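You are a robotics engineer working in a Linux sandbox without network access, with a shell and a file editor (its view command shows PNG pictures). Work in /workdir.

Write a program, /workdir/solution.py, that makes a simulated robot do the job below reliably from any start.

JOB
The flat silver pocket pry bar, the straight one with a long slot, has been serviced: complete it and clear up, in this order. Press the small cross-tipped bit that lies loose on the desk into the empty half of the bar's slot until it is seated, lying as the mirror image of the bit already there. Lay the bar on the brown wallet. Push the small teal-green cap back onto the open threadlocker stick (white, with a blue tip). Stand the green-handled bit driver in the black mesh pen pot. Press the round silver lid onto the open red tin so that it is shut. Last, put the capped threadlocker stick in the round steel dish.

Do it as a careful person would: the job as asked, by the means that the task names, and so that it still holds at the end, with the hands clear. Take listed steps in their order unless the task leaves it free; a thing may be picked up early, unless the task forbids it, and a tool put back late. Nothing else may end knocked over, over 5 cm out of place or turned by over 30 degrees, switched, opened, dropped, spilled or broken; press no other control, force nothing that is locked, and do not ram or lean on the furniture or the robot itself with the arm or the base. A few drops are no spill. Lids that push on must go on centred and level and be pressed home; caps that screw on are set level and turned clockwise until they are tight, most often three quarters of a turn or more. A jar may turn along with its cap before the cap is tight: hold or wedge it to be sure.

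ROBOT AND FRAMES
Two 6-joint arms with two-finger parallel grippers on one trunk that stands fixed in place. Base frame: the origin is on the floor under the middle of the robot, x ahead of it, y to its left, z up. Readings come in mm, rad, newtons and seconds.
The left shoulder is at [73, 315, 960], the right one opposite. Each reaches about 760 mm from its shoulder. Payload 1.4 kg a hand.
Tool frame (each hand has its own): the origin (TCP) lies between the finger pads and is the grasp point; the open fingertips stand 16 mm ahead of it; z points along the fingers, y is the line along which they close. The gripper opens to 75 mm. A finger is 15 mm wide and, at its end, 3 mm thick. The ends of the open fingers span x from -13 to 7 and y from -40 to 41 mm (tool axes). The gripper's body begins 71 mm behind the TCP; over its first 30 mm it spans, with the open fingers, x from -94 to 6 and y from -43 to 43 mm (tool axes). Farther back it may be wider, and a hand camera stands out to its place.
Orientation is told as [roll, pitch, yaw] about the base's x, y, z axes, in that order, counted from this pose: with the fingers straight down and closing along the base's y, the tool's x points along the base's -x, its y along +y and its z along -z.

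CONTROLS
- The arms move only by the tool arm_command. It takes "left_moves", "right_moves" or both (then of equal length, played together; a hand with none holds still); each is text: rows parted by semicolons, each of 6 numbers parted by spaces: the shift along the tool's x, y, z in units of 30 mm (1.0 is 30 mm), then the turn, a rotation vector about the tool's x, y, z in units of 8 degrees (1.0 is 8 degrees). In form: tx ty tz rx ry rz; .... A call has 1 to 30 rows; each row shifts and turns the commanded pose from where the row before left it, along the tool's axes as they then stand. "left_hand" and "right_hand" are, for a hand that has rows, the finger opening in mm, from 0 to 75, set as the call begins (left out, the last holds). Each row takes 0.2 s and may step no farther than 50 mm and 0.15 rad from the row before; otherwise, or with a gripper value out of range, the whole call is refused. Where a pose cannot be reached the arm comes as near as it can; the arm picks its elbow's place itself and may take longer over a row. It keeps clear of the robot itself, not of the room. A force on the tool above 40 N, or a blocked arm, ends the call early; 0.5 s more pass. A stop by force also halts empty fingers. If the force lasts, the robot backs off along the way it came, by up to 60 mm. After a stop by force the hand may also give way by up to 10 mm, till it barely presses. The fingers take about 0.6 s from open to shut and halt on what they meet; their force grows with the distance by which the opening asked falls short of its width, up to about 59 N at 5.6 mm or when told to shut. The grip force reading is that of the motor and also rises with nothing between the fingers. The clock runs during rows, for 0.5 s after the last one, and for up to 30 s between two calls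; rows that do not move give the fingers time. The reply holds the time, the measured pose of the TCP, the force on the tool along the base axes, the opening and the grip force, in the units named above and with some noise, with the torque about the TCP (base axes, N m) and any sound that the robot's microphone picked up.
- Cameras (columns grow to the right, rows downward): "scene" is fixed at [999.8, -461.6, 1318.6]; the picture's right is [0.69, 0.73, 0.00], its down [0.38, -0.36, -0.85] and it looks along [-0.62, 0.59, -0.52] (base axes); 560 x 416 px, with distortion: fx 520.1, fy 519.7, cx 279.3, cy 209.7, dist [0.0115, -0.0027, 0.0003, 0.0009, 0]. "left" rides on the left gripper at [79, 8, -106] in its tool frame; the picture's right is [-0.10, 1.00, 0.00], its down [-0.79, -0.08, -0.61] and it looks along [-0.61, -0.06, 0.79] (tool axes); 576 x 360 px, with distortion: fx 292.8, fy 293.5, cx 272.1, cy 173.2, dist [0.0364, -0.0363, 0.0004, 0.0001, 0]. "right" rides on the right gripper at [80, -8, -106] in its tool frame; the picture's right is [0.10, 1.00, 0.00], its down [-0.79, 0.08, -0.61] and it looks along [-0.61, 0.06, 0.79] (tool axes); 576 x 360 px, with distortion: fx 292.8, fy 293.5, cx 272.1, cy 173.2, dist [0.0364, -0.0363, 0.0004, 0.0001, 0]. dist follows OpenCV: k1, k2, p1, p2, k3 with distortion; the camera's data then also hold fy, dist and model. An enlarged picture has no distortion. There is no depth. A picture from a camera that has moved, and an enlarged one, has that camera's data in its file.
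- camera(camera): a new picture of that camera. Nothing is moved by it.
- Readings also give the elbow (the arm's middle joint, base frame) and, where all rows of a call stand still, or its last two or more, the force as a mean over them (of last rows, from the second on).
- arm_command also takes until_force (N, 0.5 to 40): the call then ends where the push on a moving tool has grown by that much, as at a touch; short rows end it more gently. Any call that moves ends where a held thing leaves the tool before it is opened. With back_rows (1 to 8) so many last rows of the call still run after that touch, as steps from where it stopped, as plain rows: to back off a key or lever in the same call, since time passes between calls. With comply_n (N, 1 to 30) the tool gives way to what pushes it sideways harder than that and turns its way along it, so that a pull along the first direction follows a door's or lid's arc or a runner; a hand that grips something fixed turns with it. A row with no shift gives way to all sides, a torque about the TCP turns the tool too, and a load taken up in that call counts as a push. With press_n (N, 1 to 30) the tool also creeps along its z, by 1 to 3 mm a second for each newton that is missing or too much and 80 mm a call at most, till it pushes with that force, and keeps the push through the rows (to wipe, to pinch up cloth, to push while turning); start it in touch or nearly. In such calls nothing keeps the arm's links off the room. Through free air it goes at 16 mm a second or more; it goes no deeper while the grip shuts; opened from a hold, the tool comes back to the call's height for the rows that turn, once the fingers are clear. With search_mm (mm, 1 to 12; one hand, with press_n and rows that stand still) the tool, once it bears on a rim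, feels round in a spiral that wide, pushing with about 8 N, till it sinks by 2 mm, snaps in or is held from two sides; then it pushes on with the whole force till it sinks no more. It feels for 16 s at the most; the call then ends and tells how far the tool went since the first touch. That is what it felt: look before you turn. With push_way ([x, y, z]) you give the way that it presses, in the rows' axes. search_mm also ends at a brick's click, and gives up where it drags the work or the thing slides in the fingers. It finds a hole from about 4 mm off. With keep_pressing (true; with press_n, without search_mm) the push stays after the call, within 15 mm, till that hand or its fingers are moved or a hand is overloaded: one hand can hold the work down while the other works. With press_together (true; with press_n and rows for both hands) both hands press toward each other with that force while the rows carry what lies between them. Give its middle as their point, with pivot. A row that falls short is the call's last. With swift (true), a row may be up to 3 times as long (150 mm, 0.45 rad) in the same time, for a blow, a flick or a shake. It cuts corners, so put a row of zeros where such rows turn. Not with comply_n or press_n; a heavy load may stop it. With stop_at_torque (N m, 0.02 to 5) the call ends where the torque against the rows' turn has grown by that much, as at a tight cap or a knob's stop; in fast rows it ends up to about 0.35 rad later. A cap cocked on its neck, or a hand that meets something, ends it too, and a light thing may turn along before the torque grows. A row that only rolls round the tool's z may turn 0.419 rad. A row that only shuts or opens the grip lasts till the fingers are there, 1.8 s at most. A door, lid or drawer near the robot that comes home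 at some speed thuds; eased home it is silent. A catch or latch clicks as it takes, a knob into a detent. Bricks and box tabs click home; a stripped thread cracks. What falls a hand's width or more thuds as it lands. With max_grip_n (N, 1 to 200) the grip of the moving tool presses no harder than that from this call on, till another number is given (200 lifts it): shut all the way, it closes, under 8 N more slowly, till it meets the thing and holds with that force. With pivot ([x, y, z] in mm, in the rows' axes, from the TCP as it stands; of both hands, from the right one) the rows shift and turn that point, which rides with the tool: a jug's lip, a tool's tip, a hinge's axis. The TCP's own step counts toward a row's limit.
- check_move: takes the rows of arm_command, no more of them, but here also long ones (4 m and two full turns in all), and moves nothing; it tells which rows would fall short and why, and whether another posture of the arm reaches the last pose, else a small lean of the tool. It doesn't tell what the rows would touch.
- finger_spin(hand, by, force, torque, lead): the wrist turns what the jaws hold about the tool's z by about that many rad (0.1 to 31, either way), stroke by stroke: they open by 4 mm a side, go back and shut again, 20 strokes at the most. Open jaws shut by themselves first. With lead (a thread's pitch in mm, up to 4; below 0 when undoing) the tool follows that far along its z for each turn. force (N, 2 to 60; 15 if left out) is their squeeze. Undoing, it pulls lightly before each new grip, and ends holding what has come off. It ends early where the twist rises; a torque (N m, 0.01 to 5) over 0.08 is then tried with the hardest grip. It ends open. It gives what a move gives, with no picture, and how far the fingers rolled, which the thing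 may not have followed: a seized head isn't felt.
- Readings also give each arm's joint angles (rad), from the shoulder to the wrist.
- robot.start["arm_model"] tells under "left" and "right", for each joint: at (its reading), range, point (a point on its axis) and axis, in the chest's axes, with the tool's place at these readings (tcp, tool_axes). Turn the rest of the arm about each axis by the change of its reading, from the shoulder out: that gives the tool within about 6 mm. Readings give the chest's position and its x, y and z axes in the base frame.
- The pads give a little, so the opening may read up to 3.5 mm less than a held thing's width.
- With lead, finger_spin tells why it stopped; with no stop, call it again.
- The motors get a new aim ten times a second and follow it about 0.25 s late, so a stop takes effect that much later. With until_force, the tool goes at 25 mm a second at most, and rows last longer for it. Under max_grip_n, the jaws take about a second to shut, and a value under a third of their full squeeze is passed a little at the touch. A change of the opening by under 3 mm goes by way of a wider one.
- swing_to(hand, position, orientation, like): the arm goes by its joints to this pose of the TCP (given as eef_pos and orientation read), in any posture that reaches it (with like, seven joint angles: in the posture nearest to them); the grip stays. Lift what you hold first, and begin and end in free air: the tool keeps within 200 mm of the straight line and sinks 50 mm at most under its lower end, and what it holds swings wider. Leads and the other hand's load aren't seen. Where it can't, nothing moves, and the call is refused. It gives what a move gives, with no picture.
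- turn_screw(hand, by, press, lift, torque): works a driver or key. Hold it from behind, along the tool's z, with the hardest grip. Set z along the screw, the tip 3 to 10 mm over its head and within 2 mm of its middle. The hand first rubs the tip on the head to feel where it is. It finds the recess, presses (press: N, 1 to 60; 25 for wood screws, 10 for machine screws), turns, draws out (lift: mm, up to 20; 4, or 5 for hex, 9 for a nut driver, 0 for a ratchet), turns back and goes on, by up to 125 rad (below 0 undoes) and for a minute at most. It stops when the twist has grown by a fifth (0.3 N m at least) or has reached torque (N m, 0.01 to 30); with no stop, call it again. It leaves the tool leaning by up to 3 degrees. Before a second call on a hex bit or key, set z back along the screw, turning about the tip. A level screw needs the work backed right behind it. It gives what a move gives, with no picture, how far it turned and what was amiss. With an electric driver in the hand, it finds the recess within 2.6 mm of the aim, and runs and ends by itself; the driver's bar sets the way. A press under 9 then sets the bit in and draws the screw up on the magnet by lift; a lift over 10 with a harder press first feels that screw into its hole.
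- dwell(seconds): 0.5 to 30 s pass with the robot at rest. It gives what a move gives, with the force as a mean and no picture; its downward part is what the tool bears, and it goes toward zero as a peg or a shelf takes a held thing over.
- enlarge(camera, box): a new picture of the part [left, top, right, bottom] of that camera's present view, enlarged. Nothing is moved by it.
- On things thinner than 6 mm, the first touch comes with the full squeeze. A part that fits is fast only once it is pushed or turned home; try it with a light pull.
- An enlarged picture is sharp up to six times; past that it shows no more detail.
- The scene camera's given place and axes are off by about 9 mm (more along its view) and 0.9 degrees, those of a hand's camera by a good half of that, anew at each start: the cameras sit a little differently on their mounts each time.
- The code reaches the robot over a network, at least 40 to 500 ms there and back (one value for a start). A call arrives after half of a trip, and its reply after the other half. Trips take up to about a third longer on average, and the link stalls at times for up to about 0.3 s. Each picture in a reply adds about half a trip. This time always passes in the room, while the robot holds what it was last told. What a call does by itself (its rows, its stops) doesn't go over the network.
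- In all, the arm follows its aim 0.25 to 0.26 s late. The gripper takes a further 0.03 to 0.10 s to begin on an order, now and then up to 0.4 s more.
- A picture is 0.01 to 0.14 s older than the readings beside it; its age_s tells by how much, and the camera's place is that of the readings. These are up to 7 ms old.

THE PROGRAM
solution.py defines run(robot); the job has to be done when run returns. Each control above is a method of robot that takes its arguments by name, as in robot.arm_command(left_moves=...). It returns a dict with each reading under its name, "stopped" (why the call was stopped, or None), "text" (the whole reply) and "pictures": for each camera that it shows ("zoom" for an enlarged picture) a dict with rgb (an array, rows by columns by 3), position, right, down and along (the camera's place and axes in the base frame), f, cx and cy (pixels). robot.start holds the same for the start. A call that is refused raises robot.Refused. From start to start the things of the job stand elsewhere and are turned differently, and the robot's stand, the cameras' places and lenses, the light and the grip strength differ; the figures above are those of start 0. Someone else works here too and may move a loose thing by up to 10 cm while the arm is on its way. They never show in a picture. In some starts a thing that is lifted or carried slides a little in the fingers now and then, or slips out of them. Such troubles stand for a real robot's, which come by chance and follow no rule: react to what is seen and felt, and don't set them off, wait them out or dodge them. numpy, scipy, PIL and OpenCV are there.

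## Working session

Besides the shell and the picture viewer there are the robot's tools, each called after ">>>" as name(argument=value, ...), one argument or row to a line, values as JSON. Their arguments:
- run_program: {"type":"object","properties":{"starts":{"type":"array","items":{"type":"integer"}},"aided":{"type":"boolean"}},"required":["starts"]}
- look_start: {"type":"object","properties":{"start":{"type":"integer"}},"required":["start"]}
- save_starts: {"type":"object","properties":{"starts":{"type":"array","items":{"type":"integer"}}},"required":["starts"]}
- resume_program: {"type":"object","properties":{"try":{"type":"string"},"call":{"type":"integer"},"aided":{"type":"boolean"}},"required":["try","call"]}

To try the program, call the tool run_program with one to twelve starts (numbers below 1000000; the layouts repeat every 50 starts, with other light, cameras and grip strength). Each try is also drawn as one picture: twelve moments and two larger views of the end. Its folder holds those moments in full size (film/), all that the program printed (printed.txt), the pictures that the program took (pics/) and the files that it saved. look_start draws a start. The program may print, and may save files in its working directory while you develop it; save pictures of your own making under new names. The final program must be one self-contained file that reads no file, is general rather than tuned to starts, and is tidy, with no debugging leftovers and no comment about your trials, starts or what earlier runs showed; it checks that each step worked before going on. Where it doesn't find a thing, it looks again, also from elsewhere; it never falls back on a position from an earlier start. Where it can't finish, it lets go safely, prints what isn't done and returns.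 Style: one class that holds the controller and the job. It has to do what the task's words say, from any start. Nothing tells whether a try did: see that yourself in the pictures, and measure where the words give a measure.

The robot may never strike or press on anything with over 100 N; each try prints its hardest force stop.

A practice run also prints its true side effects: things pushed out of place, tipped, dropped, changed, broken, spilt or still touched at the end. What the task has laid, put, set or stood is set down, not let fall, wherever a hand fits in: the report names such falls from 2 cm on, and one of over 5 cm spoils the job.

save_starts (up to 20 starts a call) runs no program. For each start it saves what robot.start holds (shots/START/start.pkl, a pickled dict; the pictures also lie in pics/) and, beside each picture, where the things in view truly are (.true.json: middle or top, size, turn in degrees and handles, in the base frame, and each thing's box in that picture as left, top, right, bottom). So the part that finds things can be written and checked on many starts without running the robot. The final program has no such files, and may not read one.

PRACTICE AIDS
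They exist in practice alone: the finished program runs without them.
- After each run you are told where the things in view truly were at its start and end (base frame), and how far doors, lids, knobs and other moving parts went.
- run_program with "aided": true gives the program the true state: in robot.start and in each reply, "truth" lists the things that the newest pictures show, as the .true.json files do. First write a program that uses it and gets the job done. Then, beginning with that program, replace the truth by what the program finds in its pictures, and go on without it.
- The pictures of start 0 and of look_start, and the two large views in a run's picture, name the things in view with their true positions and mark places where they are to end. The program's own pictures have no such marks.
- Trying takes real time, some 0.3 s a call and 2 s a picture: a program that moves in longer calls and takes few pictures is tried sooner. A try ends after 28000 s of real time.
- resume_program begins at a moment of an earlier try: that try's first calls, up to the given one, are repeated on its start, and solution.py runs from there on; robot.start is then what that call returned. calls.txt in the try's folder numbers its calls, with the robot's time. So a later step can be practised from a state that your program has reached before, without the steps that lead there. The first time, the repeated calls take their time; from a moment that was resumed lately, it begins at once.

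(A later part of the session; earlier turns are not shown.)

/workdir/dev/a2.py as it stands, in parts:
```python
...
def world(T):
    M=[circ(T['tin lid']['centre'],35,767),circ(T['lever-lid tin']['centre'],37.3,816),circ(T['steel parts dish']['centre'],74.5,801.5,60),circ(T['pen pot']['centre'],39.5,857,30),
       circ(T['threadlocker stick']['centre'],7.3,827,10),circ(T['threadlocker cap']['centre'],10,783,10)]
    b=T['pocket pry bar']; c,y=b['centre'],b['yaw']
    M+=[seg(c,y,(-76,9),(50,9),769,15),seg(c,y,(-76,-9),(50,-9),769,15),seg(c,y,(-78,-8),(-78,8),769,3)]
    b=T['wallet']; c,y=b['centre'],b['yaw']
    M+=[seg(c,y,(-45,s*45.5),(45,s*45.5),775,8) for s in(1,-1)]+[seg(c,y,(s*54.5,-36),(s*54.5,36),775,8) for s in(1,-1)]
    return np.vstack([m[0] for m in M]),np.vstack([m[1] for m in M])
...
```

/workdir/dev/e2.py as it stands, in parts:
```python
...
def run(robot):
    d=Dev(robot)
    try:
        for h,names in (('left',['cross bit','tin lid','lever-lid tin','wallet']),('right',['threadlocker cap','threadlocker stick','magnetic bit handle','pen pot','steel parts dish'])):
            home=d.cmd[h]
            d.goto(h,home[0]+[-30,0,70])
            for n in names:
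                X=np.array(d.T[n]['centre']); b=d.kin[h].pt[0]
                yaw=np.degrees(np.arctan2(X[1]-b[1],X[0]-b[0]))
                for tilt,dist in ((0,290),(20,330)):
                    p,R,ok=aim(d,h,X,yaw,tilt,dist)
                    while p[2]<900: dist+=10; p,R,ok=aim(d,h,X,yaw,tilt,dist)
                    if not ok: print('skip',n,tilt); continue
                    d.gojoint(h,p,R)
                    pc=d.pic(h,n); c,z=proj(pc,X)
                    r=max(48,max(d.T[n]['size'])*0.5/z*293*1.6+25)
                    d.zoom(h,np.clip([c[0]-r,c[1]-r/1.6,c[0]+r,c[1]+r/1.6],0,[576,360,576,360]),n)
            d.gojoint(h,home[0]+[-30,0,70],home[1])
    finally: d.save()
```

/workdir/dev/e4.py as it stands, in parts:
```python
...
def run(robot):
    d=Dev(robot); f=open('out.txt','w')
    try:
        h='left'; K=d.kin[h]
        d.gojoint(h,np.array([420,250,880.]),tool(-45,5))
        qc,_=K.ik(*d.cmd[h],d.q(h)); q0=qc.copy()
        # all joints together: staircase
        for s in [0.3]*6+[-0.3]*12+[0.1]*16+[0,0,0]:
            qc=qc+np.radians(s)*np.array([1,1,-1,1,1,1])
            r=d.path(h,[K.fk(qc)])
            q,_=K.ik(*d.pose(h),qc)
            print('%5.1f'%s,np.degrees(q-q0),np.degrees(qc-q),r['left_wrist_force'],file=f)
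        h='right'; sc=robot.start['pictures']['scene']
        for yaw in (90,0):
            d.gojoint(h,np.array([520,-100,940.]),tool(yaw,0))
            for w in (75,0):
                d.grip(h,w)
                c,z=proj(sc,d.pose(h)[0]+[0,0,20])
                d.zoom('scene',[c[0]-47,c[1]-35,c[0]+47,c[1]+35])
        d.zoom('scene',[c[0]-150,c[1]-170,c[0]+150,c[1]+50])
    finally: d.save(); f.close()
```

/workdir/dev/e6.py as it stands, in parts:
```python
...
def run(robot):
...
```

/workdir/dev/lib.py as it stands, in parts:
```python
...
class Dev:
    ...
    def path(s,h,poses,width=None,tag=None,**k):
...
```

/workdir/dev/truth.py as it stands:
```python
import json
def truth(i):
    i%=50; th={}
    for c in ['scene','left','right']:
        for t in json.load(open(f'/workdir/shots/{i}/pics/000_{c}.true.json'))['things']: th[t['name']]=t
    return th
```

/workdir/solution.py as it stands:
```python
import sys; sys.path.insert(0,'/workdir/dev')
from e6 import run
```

View /workdir/view/m.png

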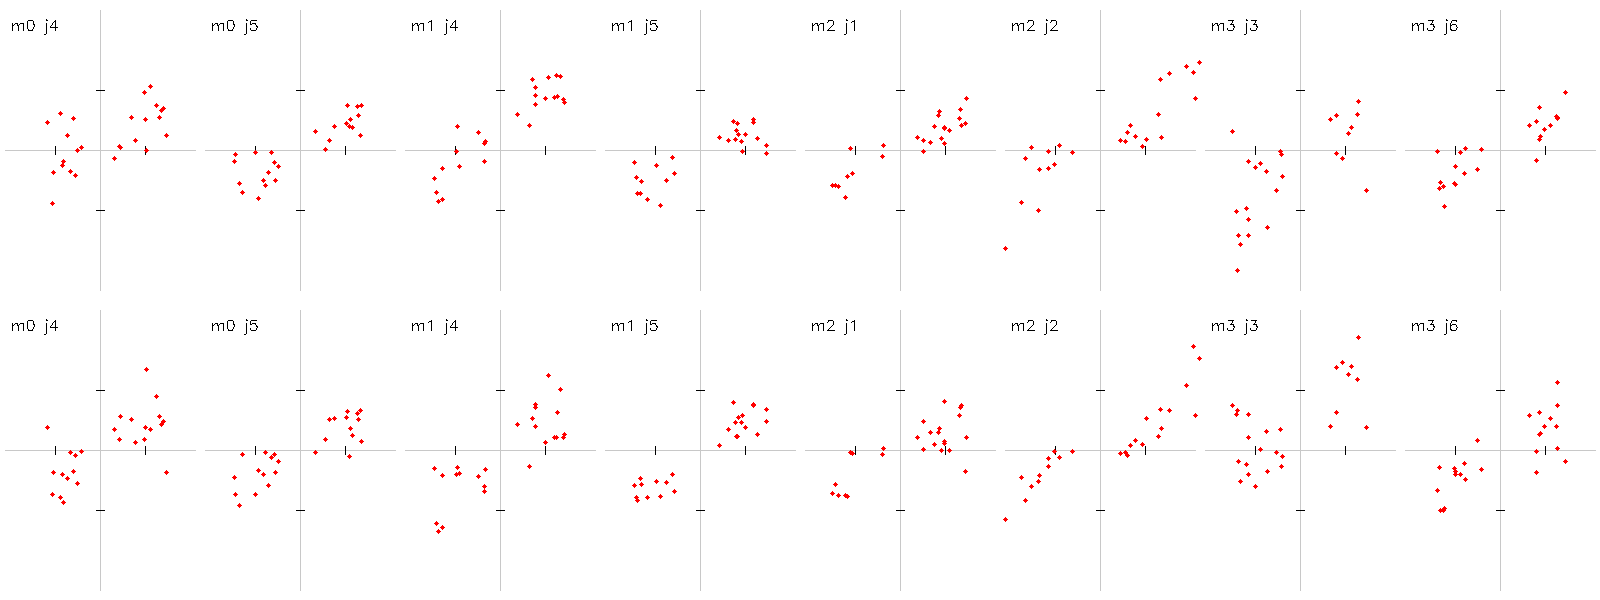

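```bash
cd /workdir
mkdir -p dev/src; cat > dev/build.py <<'E'
import glob
src=''.join(open(f).read() for f in sorted(glob.glob('/workdir/dev/src/*.py')))
open('/workdir/dev/job.py','w').write(src)
E
cat > dev/src/10_head.py <<'E'
"""Complete the serviced pry bar and clear the desk.

The arms are soft and their readings are off by some degrees, so the program keeps one
Kalman filter over the error of each arm, the mounts of the hand cameras and the poses of
all things. It is fed by fitting outlines of the things to the hand cameras' pictures.
Units are mm, rad and N; a pose is a 4 x 4 matrix.
"""
from types import SimpleNamespace

import cv2
import numpy as np
from scipy.spatial import ConvexHull
from scipy.spatial.transform import Rotation

DEG = np.pi / 180
DESK = 760.0
HANDS = ("left", "right")
JOINTS = [0, 1, 3, 4, 5, 6]
X, Y, Z = np.eye(3)


# ---------------------------------------------------------------- geometry

def spin(vector):
    """Rotation matrices from rotation vectors."""
    vector = np.asarray(vector, float)
    return Rotation.from_rotvec(vector.reshape(-1, 3)).as_matrix().reshape(vector.shape + (3,))


def frame(place=(0, 0, 0), axes=np.eye(3)):
    place = np.asarray(place, float)
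    pose = np.zeros(np.broadcast_shapes(place.shape[:-1], axes.shape[:-2]) + (4, 4))
    pose[..., :3, :3], pose[..., :3, 3], pose[..., 3, 3] = axes, place, 1
    return pose


def turned(axis, angle, point=(0, 0, 0)):
    """The turn about an axis through a point."""
    axes = spin(np.multiply.outer(angle, axis))
    return frame(point - axes @ np.asarray(point, float), axes)


def inverse(pose):
    return np.linalg.inv(pose)


def carry(pose, points):
    """Points given in a pose's frame, told in the frame of its parent."""
    return points @ np.swapaxes(pose[..., :3, :3], -1, -2) + pose[..., None, :3, 3]


def nudged(pose, change):
    """A pose shifted and turned about its own origin, along its parent's axes."""
    return frame(pose[..., :3, 3] + change[..., :3], spin(change[..., 3:]) @ pose[..., :3, :3])


def change_from(old, new):
    """The inverse of nudged."""
    axes = new[..., :3, :3] @ np.swapaxes(old[..., :3, :3], -1, -2)
    turn = Rotation.from_matrix(axes.reshape(-1, 3, 3)).as_rotvec().reshape(axes.shape[:-1])
    return np.concatenate([new[..., :3, 3] - old[..., :3, 3], turn], -1)


def raised(pose, height):
    return frame(np.multiply.outer(height, Z)) @ pose


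def pointing(yaw, tilt=0.0, lean=0.0):
    """Tool axes: fingers down, tilted about their closing line, leaned across it, yawed."""
    return turned(Z, yaw) @ turned(X, lean) @ turned(-Y, tilt) @ np.diag([-1.0, 1, -1, 1])


def heading(vector):
    return np.arctan2(vector[..., 1], vector[..., 0])


def wrap(angle):
    return (angle + np.pi) % (2 * np.pi) - np.pi


def norm(vector):
    return np.linalg.norm(vector, axis=-1)


def combinations(*ranges):
    return [grid.ravel() for grid in np.meshgrid(*ranges, indexing="ij")]


def ring(radius, z, x=0.0, y=0.0, sides=48):
    angle = np.linspace(0, 2 * np.pi, sides + 1)
    return np.c_[x + radius * np.cos(angle), y + radius * np.sin(angle), np.full(sides + 1, z)]


def lathe(*profile):
    """Rings about z, each given as (radius, z)."""
    return np.vstack([ring(radius, z) for radius, z in profile])


def spindle(*profile, sides=24):
    """Rings about x, each given as (radius, x)."""
    return np.vstack([ring(radius, x, sides=sides)[:, [2, 0, 1]] for radius, x in profile])


def flat(z, *corners):
    return np.array([(x, y, z) for x, y in corners], float)


def block(xs, ys, zs):
    return np.transpose(combinations(xs, ys, zs)).astype(float)


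def solid(points):
    """A convex body: its corners and its faces' planes."""
    planes = np.unique(ConvexHull(points).equations.round(4), axis=0)
    return SimpleNamespace(points=points, planes=planes)


def hidden_by(body, eye, points, margin):
    """Whether the body, grown by the margin, lies between the eye and each point."""
    at_eye = body.planes[:, :3] @ eye + body.planes[:, 3] - margin
    slope = (points - eye) @ body.planes[:, :3].T
    crossing = -at_eye / np.where(slope == 0, 1e-9, slope)
    enters = np.where(slope < 0, crossing, 0).max(1)
    leaves = np.where(slope >= 0, crossing, 1).min(1)
    return np.maximum(enters, 0) < np.minimum(leaves, 1)


def project(view, points):
    """Pixels of points given in the camera's frame."""
    return view.f * points[..., :2] / np.maximum(points[..., 2:], 1.0) + view.centre


def pixel_motion(view, points, origin):
    """How the pixels of points move as their body is nudged about its origin."""
    x, y, z = points.T
    lens = np.zeros((len(points), 2, 3))
    lens[:, 0, 0] = lens[:, 1, 1] = view.f / z
    lens[:, 0, 2], lens[:, 1, 2] = -view.f * x / z ** 2, -view.f * y / z ** 2
    return np.concatenate([lens, np.cross((points - origin)[:, None], lens)], 2)


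def sample(image, pixels):
    pixels = pixels.astype(np.float32)
    return cv2.remap(image, pixels[..., 0], pixels[..., 1], cv2.INTER_LINEAR,
                     borderMode=cv2.BORDER_REPLICATE)


def edge_field(image, blur):
    """Per pixel, the doubled angle of the gradient; strong edges all count alike."""
    smooth = cv2.GaussianBlur(image, (0, 0), blur)
    across, down = cv2.Sobel(smooth, cv2.CV_32F, 1, 0), cv2.Sobel(smooth, cv2.CV_32F, 0, 1)
    xx, xy, yy = (across * across).mean(2), (across * down).mean(2), (down * down).mean(2)
    return np.dstack([xx - yy, 2 * xy]) / (xx + yy + 3 * np.median(xx + yy) + 0.02)[..., None]


def doubled(normals):
    return np.c_[normals[:, 0] ** 2 - normals[:, 1] ** 2, 2 * normals[:, 0] * normals[:, 1]]


E
cat > dev/src/20_shapes.py <<'E'
# ---------------------------------------------------------------- the things

def shape(solids, lines=(), **facts):
    """Convex bodies whose silhouettes show, and lines that show on them."""
    points = np.vstack(solids)
    return SimpleNamespace(solids=[solid(s) for s in solids], lines=list(lines), points=points,
                           top=points[:, 2].max(), middle=(points.min(0) + points.max(0)) / 2,
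                           **facts)


def finger(side, width):
    """The end and the root of one finger, in the tool's frame."""
    def section(z, back, thickness):
        return block([back, 7.0], side * (width / 2 + np.array([0, thickness])), [z])
    return [np.vstack([section(16, -6, 1.9), section(-12, -32, 6.2)]),
            np.vstack([section(-12, -32, 6.2), section(-40, -62, 14), section(-71, -94, 26)])]


PALM = block([-94, 8], [-50, 50], [-101, -68])

SHAPES = {
    "bar": shape(
        [np.vstack([block([-78, 66], [-9, 9], [0, 7]), block([78], [-9, 9], [0, 1]),
                    block([-78, 50], [-9, 9], [9.5])])],
        [ring(3.8, 10, 48.8, sides=16), ring(3.8, 10, -36.5, 0.8, sides=16),
         ring(3.8, 10, -61.3, sides=16),
         flat(9.5, (-22, 5.2), (34, 5.2)), flat(9.5, (-22, -5.2), (34, -5.2))]),
    "bit": shape(
        [spindle((3.67, -12.5), (3.67, -0.5), sides=6) + 3.18 * Z,
         spindle((3.0, -0.5), (3.0, 6), (0.6, 12.5)) + 3.18 * Z]),
    "wallet": shape(
        [np.vstack([block([-55, 55], [-42, 42], [2, 16]), block([-51, 51], [-46, 46], [2, 16]),
                    block([-51, 51], [-42, 42], [0, 18])])]),
    "cap": shape([lathe((10.5, 0), (10.5, 23), (9.5, 24))], [ring(9.5, 24)]),
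    "stick": shape([lathe((7.3, 62), (7.3, 67), (6.5, 68)), lathe((8.7, 55), (8.7, 62)),
                    lathe((10, 0), (10, 55))]),
    "driver": shape(
        [spindle((9, -61), (12.3, -55), (12.3, -20), (9, -3)) + 11.5 * Z,
         spindle((9, -3), (11, 17)) + 11.5 * Z, spindle((3.2, 17), (3.2, 42)) + 11.5 * Z,
         spindle((5, 42), (5, 61)) + 11.5 * Z]),
    "pot": shape([lathe((39, 0), (40, 98))], [ring(40, 98), ring(37, 98)]),
    "tin": shape([lathe((37.5, 0), (37.5, 57))], [ring(37.5, 57), ring(27.5, 57)]),
    "lid": shape([lathe((35, 6.2), (35, 7))], [ring(28.8, 7)]),
    "dish": shape([lathe((60, 0), (75, 42))], [ring(75, 42)]),
}

# The state of the filter. For each arm: offsets and gravity flex of the joints, the pose of
# its foot and of its camera, and a small error that belongs to the present posture alone.
OFFSET, FLEX, FOOT, MOUNT, LOCAL = (slice(k, k + 6) for k in range(0, 30, 6))
ARM_SPREAD = np.r_[np.array([0.8, 1.2, 1.5, 3.5, 1.3, 2.2]) * DEG,
                   np.array([0, 0.05, 0.15, 0.25, 0.3, 0]) * DEG,
                   14, 4, 5, 0.5 * DEG, 0.8 * DEG, 0,
                   5, 5, 5, np.full(3, 0.5 * DEG),
                   np.full(3, 0.6), np.full(3, 0.15 * DEG)]
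USUAL_FLEX = np.array([0, 0.06, 0.0, 0.35, 0.75, 0]) * DEG
LYING = np.r_[25, 25, 0.1, 0.2 * DEG, 0.2 * DEG, 0.3]


E
cat > dev/src/30_model.py <<'E'
class Unfinished(Exception):
    """A step that cannot go on as planned."""


class Job:
    def __init__(self, robot):
        self.robot = robot
        self.readings = dict(robot.start)
        self.arm = {hand: self.read_arm(hand) for hand in HANDS}
        self.part = {hand: slice(30 * k, 30 * k + 30) for k, hand in enumerate(HANDS)}
        self.part.update({name: slice(60 + 6 * k, 66 + 6 * k) for k, name in enumerate(SHAPES)})
        self.state = np.zeros(60 + 6 * len(SHAPES))
        self.cover = np.diag(np.r_[ARM_SPREAD, ARM_SPREAD, np.zeros(6 * len(SHAPES))] ** 2)
        self.anchor = {}
        self.holder = {}

    # ------------------------------------------------------------ kinematics

    def read_arm(self, hand):
        """What the start tells of an arm, and what the program has to remember of it."""
        model, chest = self.readings["arm_model"][hand], np.array(self.readings["chest position"])
        axes = np.array(model["axis"])[JOINTS]
        tool_axes = Rotation.from_matrix(np.transpose(model["tool_axes"])).as_matrix()
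        arm = SimpleNamespace(at=np.array(model["at"])[JOINTS], axes=axes / norm(axes)[:, None],
                              limits=np.array(model["range"])[JOINTS],
                              points=np.array(model["point"])[JOINTS] + chest,
                              tool=frame(model["tcp"] + chest, tool_axes))
        arm.mount = inverse(arm.tool) @ self.camera_pose(self.readings["pictures"][hand])
        arm.aim, arm.seen_from, arm.side = arm.tool, arm.at, np.sign(arm.points[0, 1])
        return arm

    @staticmethod
    def camera_pose(picture):
        axes = np.transpose([picture["right"], picture["down"], picture["along"]])
        return frame(picture["position"], Rotation.from_matrix(axes).as_matrix())

    def links(self, hand, joints):
        """How each link has moved since the start, at these joint angles."""
        arm, moved = self.arm[hand], [np.eye(4)]
        for k in range(6):
            moved.append(moved[-1] @ turned(arm.axes[k], joints[..., k] - arm.at[k], arm.points[k]))
        return moved[1:]

    def forward(self, hand, joints):
        return self.links(hand, joints)[-1] @ self.arm[hand].tool

    def jacobian(self, hand, joints, point):
        """The change of pose, at a point that rides with the tool, per radian of each joint."""
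        arm, links = self.arm[hand], np.array(self.links(hand, joints))
        axes = (links[:, :3, :3] @ arm.axes[..., None])[..., 0]
        return np.c_[np.cross(axes, point - carry(links, arm.points[:, None])[:, 0]), axes].T

    def solve(self, hand, poses):
        """Joint angles for tool poses, and the room left to the nearest limit (< 0: none)."""
        arm = self.arm[hand]
        foot, pitch_axis, swing_axis, roll_axis = arm.points[0], *arm.axes[[1, 4, 5]]
        wrist = arm.points[5] + roll_axis * ((arm.points[4] - arm.points[5]) @ roll_axis)
        ahead = np.cross(pitch_axis, Z)
        shoulder, elbow, pitch, end = ((p - foot) @ ahead + 1j * p[2] for p in (*arm.points[1:4], wrist))
        upper, fore, last = elbow - shoulder, pitch - elbow, end - pitch

        moved = poses @ inverse(arm.tool)
        goal = moved[..., :3, :3] @ wrist + moved[..., :3, 3]
        azimuth = heading(goal - foot)
        along = poses[..., :3, 2]
        down = along[..., 0] * np.cos(azimuth) + along[..., 1] * np.sin(azimuth) + 1j * along[..., 2]
        down = down / np.maximum(abs(down), 1e-9)
        span = norm((goal - foot)[..., :2]) + 1j * goal[..., 2] - abs(last) * down - shoulder
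        cosine = (abs(span) ** 2 + abs(upper) ** 2 - abs(fore) ** 2) / (2 * abs(span) * abs(upper))
        new_upper = abs(upper) * np.exp(1j * (np.angle(span) + np.arccos(np.clip(cosine, -1, 1))))
        first, second, third = (np.angle(old / new) for old, new in (
            (upper, new_upper), (fore, span - new_upper), (last, down + 1e-12)))
        swing = azimuth - heading(ahead)
        rest = inverse(turned(Z, swing) @ turned(pitch_axis, third))[..., :3, :3] @ moved[..., :3, :3]
        rolled, swung = rest @ roll_axis, swing_axis @ rest
        joints = arm.at + np.stack([
            swing * arm.axes[0, 2], first, second - first, third - second,
            np.arctan2(np.cross(roll_axis, rolled) @ swing_axis, rolled @ roll_axis),
            np.arctan2(np.cross(swung, swing_axis) @ roll_axis, swung @ swing_axis)], -1)
        middle, half = arm.limits.mean(1), np.diff(arm.limits)[:, 0] / 2
        joints = middle + wrap(joints - middle)
        room = (half - abs(joints - middle) - [0, 0, 0.15, 0, 0.15, 0]).min(-1)
        return joints, np.where(cosine < 1, room, -1.0)

    def gravity_torques(self, hand, joints):
        """Roughly what each joint bears, in N m."""
        arm, links = self.arm[hand], self.links(hand, joints)
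        spots = [(link @ np.r_[point, 1])[..., :3] for link, point in zip(links, arm.points)]
        palm = (links[5] @ arm.tool @ [-44, 0, -90, 1])[..., :3]
        masses = [(1.4, (spots[1] + spots[2]) / 2), (1.0, (spots[2] + spots[3]) / 2),
                  (0.45, spots[4]), (0.4, spots[5]), (0.9, palm)]
        return np.stack([sum(np.cross(spot - spots[k], -0.0098 * kg * Z) for kg, spot in masses[max(k - 1, 0):])
                         [..., None, :] @ (links[k][..., :3, :3] @ arm.axes[k])[..., None]
                         for k in range(6)], -1)[..., 0, 0, :]

    # ------------------------------------------------------------ the filter

    def read_pose(self, hand):
        axes = Rotation.from_euler("xyz", self.readings[hand + "_orientation"]).as_matrix()
        return frame(self.readings[hand + "_eef_pos"], axes) @ pointing(0.0)

    def joints(self, hand):
        return self.solve(hand, self.read_pose(hand))[0]

    def width(self, hand):
        return self.readings[hand + "_width"]

    def tool(self, hand, joints=None, state=None):
        """Where the tool truly is when the joints read so."""
        joints = self.joints(hand) if joints is None else joints
        error = (self.state if state is None else state)[..., self.part[hand]]
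        flex = (USUAL_FLEX + error[..., FLEX]) * self.gravity_torques(hand, joints)
        foot = frame(self.arm[hand].points[0])
        pose = self.forward(hand, joints + error[..., OFFSET] + flex)
        return nudged(nudged(foot, error[..., FOOT]) @ inverse(foot) @ pose, error[..., LOCAL])

    def joints_for(self, hand, poses, rounds=3):
        """The readings at which the tool truly has these poses, and the room left."""
        wanted = poses @ inverse(self.tool(hand)) @ self.read_pose(hand)
        for _ in range(rounds):
            joints = self.solve(hand, wanted)[0]
            wanted = nudged(poses, change_from(self.tool(hand, joints), self.forward(hand, joints)))
        return self.solve(hand, wanted)

    def eye(self, view, state=None):
        state = self.state if state is None else state
        mount = nudged(self.arm[view.hand].mount, state[..., self.part[view.hand]][..., MOUNT])
        return self.tool(view.hand, view.joints, state) @ mount

    def in_parent(self, name, state=None):
        """A thing's pose in the base frame or, while it is held, in the tool's frame."""
        return nudged(self.anchor[name], (self.state if state is None else state)[..., self.part[name]])

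    def pose(self, name, state=None, view=None):
        if name == "fingers":
            return self.tool(view.hand, view.joints, state)
        hand = self.holder.get(name)
        if hand is None:
            return self.in_parent(name, state)
        joints = view.joints if view and view.hand == hand else None
        return self.tool(hand, joints, state) @ self.in_parent(name, state)

    def linearise(self, pose_of, state):
        """A pose that depends on the state, and how it changes with it."""
        step = 1e-5
        poses = pose_of(state + step * np.eye(len(state) + 1, len(state), -1))
        return poses[0], change_from(poses[0], poses[1:]).T / step

    def believe(self, name, pose, spread=LYING):
        """Start afresh with a thing at this pose in its parent's frame."""
        part = self.part[name]
        self.anchor[name], self.state[part] = pose, 0
        self.cover[part], self.cover[:, part] = 0, 0
        self.doubt(name, spread)

    def doubt(self, name, spread):
        self.cover[self.part[name], self.part[name]] += np.diag(np.square(spread))

    def forget(self, name):
        self.anchor.pop(name, None)
        self.holder.pop(name, None)

    def visit(self, hand, joints):
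        """The error of the last posture fades with the way that the joints have gone."""
        way = norm(joints - self.arm[hand].seen_from)
        keep = np.exp(-way / 0.5) * (1.0 if way < 0.001 else 0.97)
        local = np.arange(len(self.state))[self.part[hand]][LOCAL]
        self.state[local] *= keep
        self.cover[local] *= keep
        self.cover[:, local] *= keep
        self.cover[local, local] += (1 - keep ** 2) * ARM_SPREAD[LOCAL] ** 2
        self.arm[hand].seen_from = joints

E
cat > dev/src/40_see.py <<'E'
    # ------------------------------------------------------------ fitting outlines

    def as_view(self, hand, picture):
        """A hand camera's picture without distortion, with the arm's posture at the time."""
        image, f, centre = picture["rgb"], picture["f"], np.array([picture["cx"], picture["cy"]])
        if "dist" in picture:
            lens, plain = (np.array([[f, 0, centre[0]], [0, fy, centre[1]], [0, 0, 1]])
                           for fy in (picture["fy"], f))
            maps = cv2.initUndistortRectifyMap(lens, np.array(picture["dist"], float), None, plain,
                                               image.shape[1::-1], cv2.CV_32FC1)
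            image = cv2.remap(image, *maps, cv2.INTER_CUBIC, borderMode=cv2.BORDER_REPLICATE)
        joints = self.solve(hand, self.camera_pose(picture) @ inverse(self.arm[hand].mount))[0]
        return SimpleNamespace(hand=hand, joints=joints, width=self.width(hand), f=f, centre=centre,
                               size=np.array(image.shape[1::-1]), rgb=image,
                               tones=np.sqrt(image.astype(np.float32) + 4), fields={})

    def shape_of(self, name, view):
        if name == "fingers":
            return shape([finger(side, view.width)[0] for side in (-1, 1)])
        return SHAPES[name]

    def blockers(self, name, view, state):
        """The bodies that may stand in front of a thing, each with its pose."""
        tool = self.tool(view.hand, view.joints, state)
        parts = [part for side in (-1, 1) for part in finger(side, view.width)[name == "fingers":]]
        bodies = [(solid(part), tool) for part in parts + [PALM]]
        return bodies + [(body, self.pose(other, state, view))
                         for other in self.anchor if other != name for body in SHAPES[other].solids]

    def outline(self, name, view, state, pose=None):
        """Points on the edges of a thing that the view should show, and the edges' directions."""
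        form, eye = self.shape_of(name, view), self.eye(view, state)
        pose = self.pose(name, state, view) if pose is None else pose
        seen = inverse(eye) @ pose
        lines = list(form.lines)
        for body in form.solids:
            hull = cv2.convexHull(project(view, carry(seen, body.points)).astype(np.float32),
                                  returnPoints=False)[:, 0]
            lines.append(body.points[np.r_[hull, hull[0]]])
        ways = [np.r_[0, np.cumsum(norm(np.diff(project(view, carry(seen, line)), axis=0)))]
                for line in lines]
        spacing = np.clip(sum(way[-1] for way in ways) / 220, 2.0, 9.0)
        points, directions = [], []
        for line, way in zip(lines, ways):
            marks = np.arange(spacing / 2, way[-1], spacing)
            points.append(np.transpose([np.interp(marks, way, values) for values in line.T]))
            directions.append(np.diff(line, axis=0)[np.searchsorted(way, marks) - 1])
        points, directions = np.vstack(points), np.vstack(directions)
        pixels = project(view, carry(seen, points))
        shown = np.all((pixels > 4) & (pixels < view.size - 5), 1) & (carry(seen, points)[:, 2] > 30)
        bodies = [(body, pose, -0.3) for body in form.solids]
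        bodies += [(body, where, 1.0) for body, where in self.blockers(name, view, state)]
        for body, where, margin in bodies:
            back = inverse(where)
            shown[shown] = ~hidden_by(body, (back @ eye)[:3, 3], carry(back @ pose, points[shown]), margin)
        return points[shown], directions[shown] / norm(directions[shown])[:, None], shown.mean()

    @staticmethod
    def traced(view, seen, points, directions):
        """Pixels and normals of an outline."""
        pixels = project(view, carry(seen, points))
        along = project(view, carry(seen, points + 0.05 * directions)) - pixels
        return pixels, along[:, ::-1] * [-1, 1] / np.maximum(norm(along), 1e-9)[:, None]

    def slide_outline(self, view, pixels, normals, reach, scales):
        """Shift and scale an outline to where the edges agree best with it."""
        shrink = int(np.clip(np.ceil(reach / 24), 1, max(1, np.ptp(pixels, axis=0).max() // 50)))
        if shrink not in view.fields:
            view.fields[shrink] = edge_field(view.tones, 0.5 + 0.6 * shrink)
        steps = np.arange(-(reach // shrink), reach // shrink + 1) * shrink
        shifts = np.transpose(combinations(steps, steps))
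        shifts, best = shifts[norm(shifts) <= reach], (-np.inf, pixels)
        for scale in scales:
            scaled = pixels.mean(0) + scale * (pixels - pixels.mean(0))
            scores = np.einsum("snk,nk->s", sample(view.fields[shrink], scaled + shifts[:, None]),
                               doubled(normals)) / len(pixels)
            if scores.max() > best[0]:
                best = scores.max(), scaled + shifts[scores.argmax()]
        return best

    @staticmethod
    def nearest_edges(view, pixels, normals, reach):
        """How far along its normal the edge lies from each pixel, and how clear it is (0 to 1)."""
        offsets = np.arange(-10, 10.01, 0.25)
        across = pixels[:, None] + offsets[:, None] * normals[:, None]
        along = normals[:, None, ::-1] * [-1, 1] * min(view.f / 500, 2.0)
        profile = sum(sample(view.tones, across + k * along) for k in range(-2, 3)) / 5
        profile = cv2.GaussianBlur(profile, (15, 1), 2.5)
        slope = norm(np.gradient(profile, axis=1)) * 4
        peaks = (slope >= np.roll(slope, 1, 1)) & (slope > np.roll(slope, -1, 1))
        clear = slope ** 2 / (slope ** 2 + (2 * np.median(slope) + 0.03) ** 2)
        best = (peaks * np.sqrt(slope) * clear * np.exp(-0.5 * (offsets / reach) ** 2)).argmax(1)
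        return offsets[best], clear[np.arange(len(best)), best]

    def match(self, name, view, reach=4.0):
        """Fit a thing's outline to a view, within reach (mm) of where it is believed to be.

        Gives the filter's state as this would leave it, the share of the outline that lies on
        edges, and the surprise at the result; None if too little of the thing is in view.
        """
        def seen_at(states):
            return inverse(self.eye(view, states)) @ self.pose(name, states, view)

        def weigh(rows, misses, weights):
            facts = rows.T @ (weights[:, None] * rows)
            gain = self.cover @ slopes.T @ np.linalg.inv(np.eye(6) + facts @ spread)
            pull = rows.T @ (weights * misses) + facts @ slopes @ (state - self.state)
            return self.state + gain @ pull, gain @ facts @ slopes

        self.visit(view.hand, view.joints)
        state = self.state
        seen, slopes = self.linearise(seen_at, state)
        spread = slopes @ self.cover @ slopes.T
        points, directions, share = self.outline(name, view, state)
        if len(points) < 12 or share < 0.12:
            return None
        depth = carry(seen, points)[:, 2].mean()
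        pixels, normals = self.traced(view, seen, points, directions)
        blur = min(np.sqrt(spread[2, 2]) / depth, 0.04)
        scales = 1 + blur * np.arange(-2, 3) if blur * np.ptp(pixels, axis=0).max() > 2 else [1]
        goal = self.slide_outline(view, pixels, normals, max(reach * view.f / depth, 2), scales)[1]
        for search in (0, 0, 3.5, 2.5, 2.0, 1.5):
            if search in (3.5, 2.0):
                points, directions, share = self.outline(name, view, state)
                if len(points) < 12:
                    return None
            pixels, normals = self.traced(view, seen, points, directions)
            rows = pixel_motion(view, carry(seen, points), seen[:3, 3])
            trust = 24 / max(len(points), 24) / (0.4 ** 2 + (0.12 * view.f / depth) ** 2)
            if search:
                misses, clear = self.nearest_edges(view, pixels, normals, search)
                rows, left = np.einsum("nk,nkj->nj", normals, rows), misses
                for _ in range(3):
                    new, used = weigh(rows, misses, trust * clear / (1 + (2 * left / search) ** 2) ** 2)
                    left = misses - rows @ slopes @ (new - state)
            else:
                new, used = weigh(rows.reshape(-1, 6), (goal - pixels).ravel(), np.full(goal.size, trust / 4))
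            state = new
            seen, slopes = self.linearise(seen_at, state)
            spread = slopes @ self.cover @ slopes.T
        moved = slopes @ (state - self.state)
        cover = self.cover - used @ self.cover
        return SimpleNamespace(state=state, cover=(cover + cover.T) / 2, share=share,
                               quality=np.mean(clear * (abs(left) < 0.7 + 0.1 * view.f / depth)),
                               surprise=moved @ np.linalg.solve(spread + 1e-12 * np.eye(6), moved))

    def accept(self, fit):
        self.state, self.cover = fit.state, fit.cover

E
cat > dev/off.py <<'E'
"""offline helpers"""
import sys; sys.path.insert(0,'/workdir/dev')
import build, pickle, numpy as np, cv2
import job; from job import *
from truth import truth
np.set_printoptions(precision=2,suppress=True,linewidth=200)
NAMES={'bar':'pocket pry bar','bit':'cross bit','wallet':'wallet','cap':'threadlocker cap','stick':'threadlocker stick','driver':'magnetic bit handle','pot':'pen pot','tin':'lever-lid tin','lid':'tin lid','dish':'steel parts dish'}
class Fake:
    def __init__(s,start): s.start=start
def true_pose(T,n):
    t=T[NAMES[n]]; return frame([*t['centre'][:2],DESK],spin(Z*(t['yaw']+(180 if n=='bit' else 0))*DEG))
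def load(run):
    L=pickle.load(open(f'/workdir/runs/{run}/log.pkl','rb')); j=Job(Fake(L[0][2])); V=[]
    for n,k,r,cmd in L[1:]:
        j.readings.update(r)
        if n in('camera','enlarge') and k['camera']!='scene':
            v=j.as_view(k['camera'],list(r['pictures'].values())[0]); v.tag=k.get('tag'); v.zoom=n=='enlarge'; V.append(v)
    return j,V,truth(int(run.split('start')[1]))
def draw(j,v,names,state=None,im=None,col=(0,255,0),up=1):
    state=j.state if state is None else state
    if im is None: im=cv2.resize(v.rgb[:,:,::-1].copy(),None,fx=up,fy=up,interpolation=cv2.INTER_CUBIC)
    for n in names:
        p,d,s=j.outline(n,v,state)
        if len(p):
            u=project(v,carry(inverse(j.eye(v,state))@j.pose(n,state,v),p))
            for a in (u+0.5)*up-0.5: cv2.circle(im,(int(a[0]*16),int(a[1]*16)),10,col,-1,cv2.LINE_AA,4)
    return im
def tile(ims,cols,path='/workdir/view/m.png',sc=1):
    H=max(i.shape[0] for i in ims);W=max(i.shape[1] for i in ims); o=np.zeros((H*-(-len(ims)//cols),W*cols,3),np.uint8)
    for k,i in enumerate(ims): o[k//cols*H:k//cols*H+i.shape[0],k%cols*W:k%cols*W+i.shape[1]]=i
    cv2.imwrite(path,cv2.resize(o,None,fx=sc,fy=sc,interpolation=cv2.INTER_AREA))
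def label(im,t): cv2.putText(im,t,(3,14),0,0.45,(0,255,255),1); return im
E
cd dev; cat > t1.py <<'E'
from off import *
import time
j,V,T=load('005_start5')
for h in HANDS:
    q=j.arm[h].at+np.random.uniform(-.4,.4,(1000,6)); t=time.time(); q2,room=j.solve(h,j.forward(h,q)); print(np.abs(q2-q).max(0),time.time()-t)
    print(j.gravity_torques(h,q[0]), change_from(j.tool(h,j.joints_for(h,j.forward(h,q[:1]))[0]),j.forward(h,q[:1])))
for n in NAMES: j.believe(n,true_pose(T,n),np.r_[.3,.3,.1,.003,.003,.006])
ims=[]
inv={v:k for k,v in NAMES.items()}
for v in V:
    if not v.zoom:
        for n in ['wallet','lid','tin','stick','cap','dish','bar']:
            t=time.time(); f=j.match(n,v,15)
            if f and f.quality>.5 and f.share>.3 and f.surprise<30: j.accept(f)
    else:
        n=inv[v.tag]; t=time.time(); f=j.match(n,v,6)
        im=draw(j,v,[n],col=(0,0,255)); ims.append(label(draw(j,v,[n],f.state,im),'%s q%.2f s%.0f'%(n,f.quality,f.surprise)))
        if f.quality>.4 and f.surprise<30: j.accept(f)
print(time.time()-t)
for h in HANDS:
    e=j.state[j.part[h]]; print(e[OFFSET]/DEG,e[FOOT][:3],e[MOUNT][:3],e[MOUNT][3:]/DEG)
tile(ims,3,sc=0.95)
E
python3 t1.py
```

```text
[0. 0. 0. 0. 0. 0.] 0.004291057586669922
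[ 0.   10.13  6.23  0.67 -0.02 -0.  ] [[ 0.11 -0.01  0.   -0.   -0.   -0.  ]]
[0. 0. 0. 0. 0. 0.] 0.003943920135498047
[ 0.    8.07  6.63  1.1  -0.01  0.  ] [[ 0.15 -0.04  0.03  0.   -0.    0.  ]]
0.10697746276855469
[ 1.   -0.03  0.24  1.76  1.07 -0.76] [12.28  0.02 -0.61] [-5.78  2.98 -1.4 ] [-0.44 -0.33  0.16]
[-0.11 -0.25  0.54  1.51 -0.07  0.79] [11.   -1.38 -8.63] [-3.06  5.18 -1.11] [-0.53  0.56  0.27]
```

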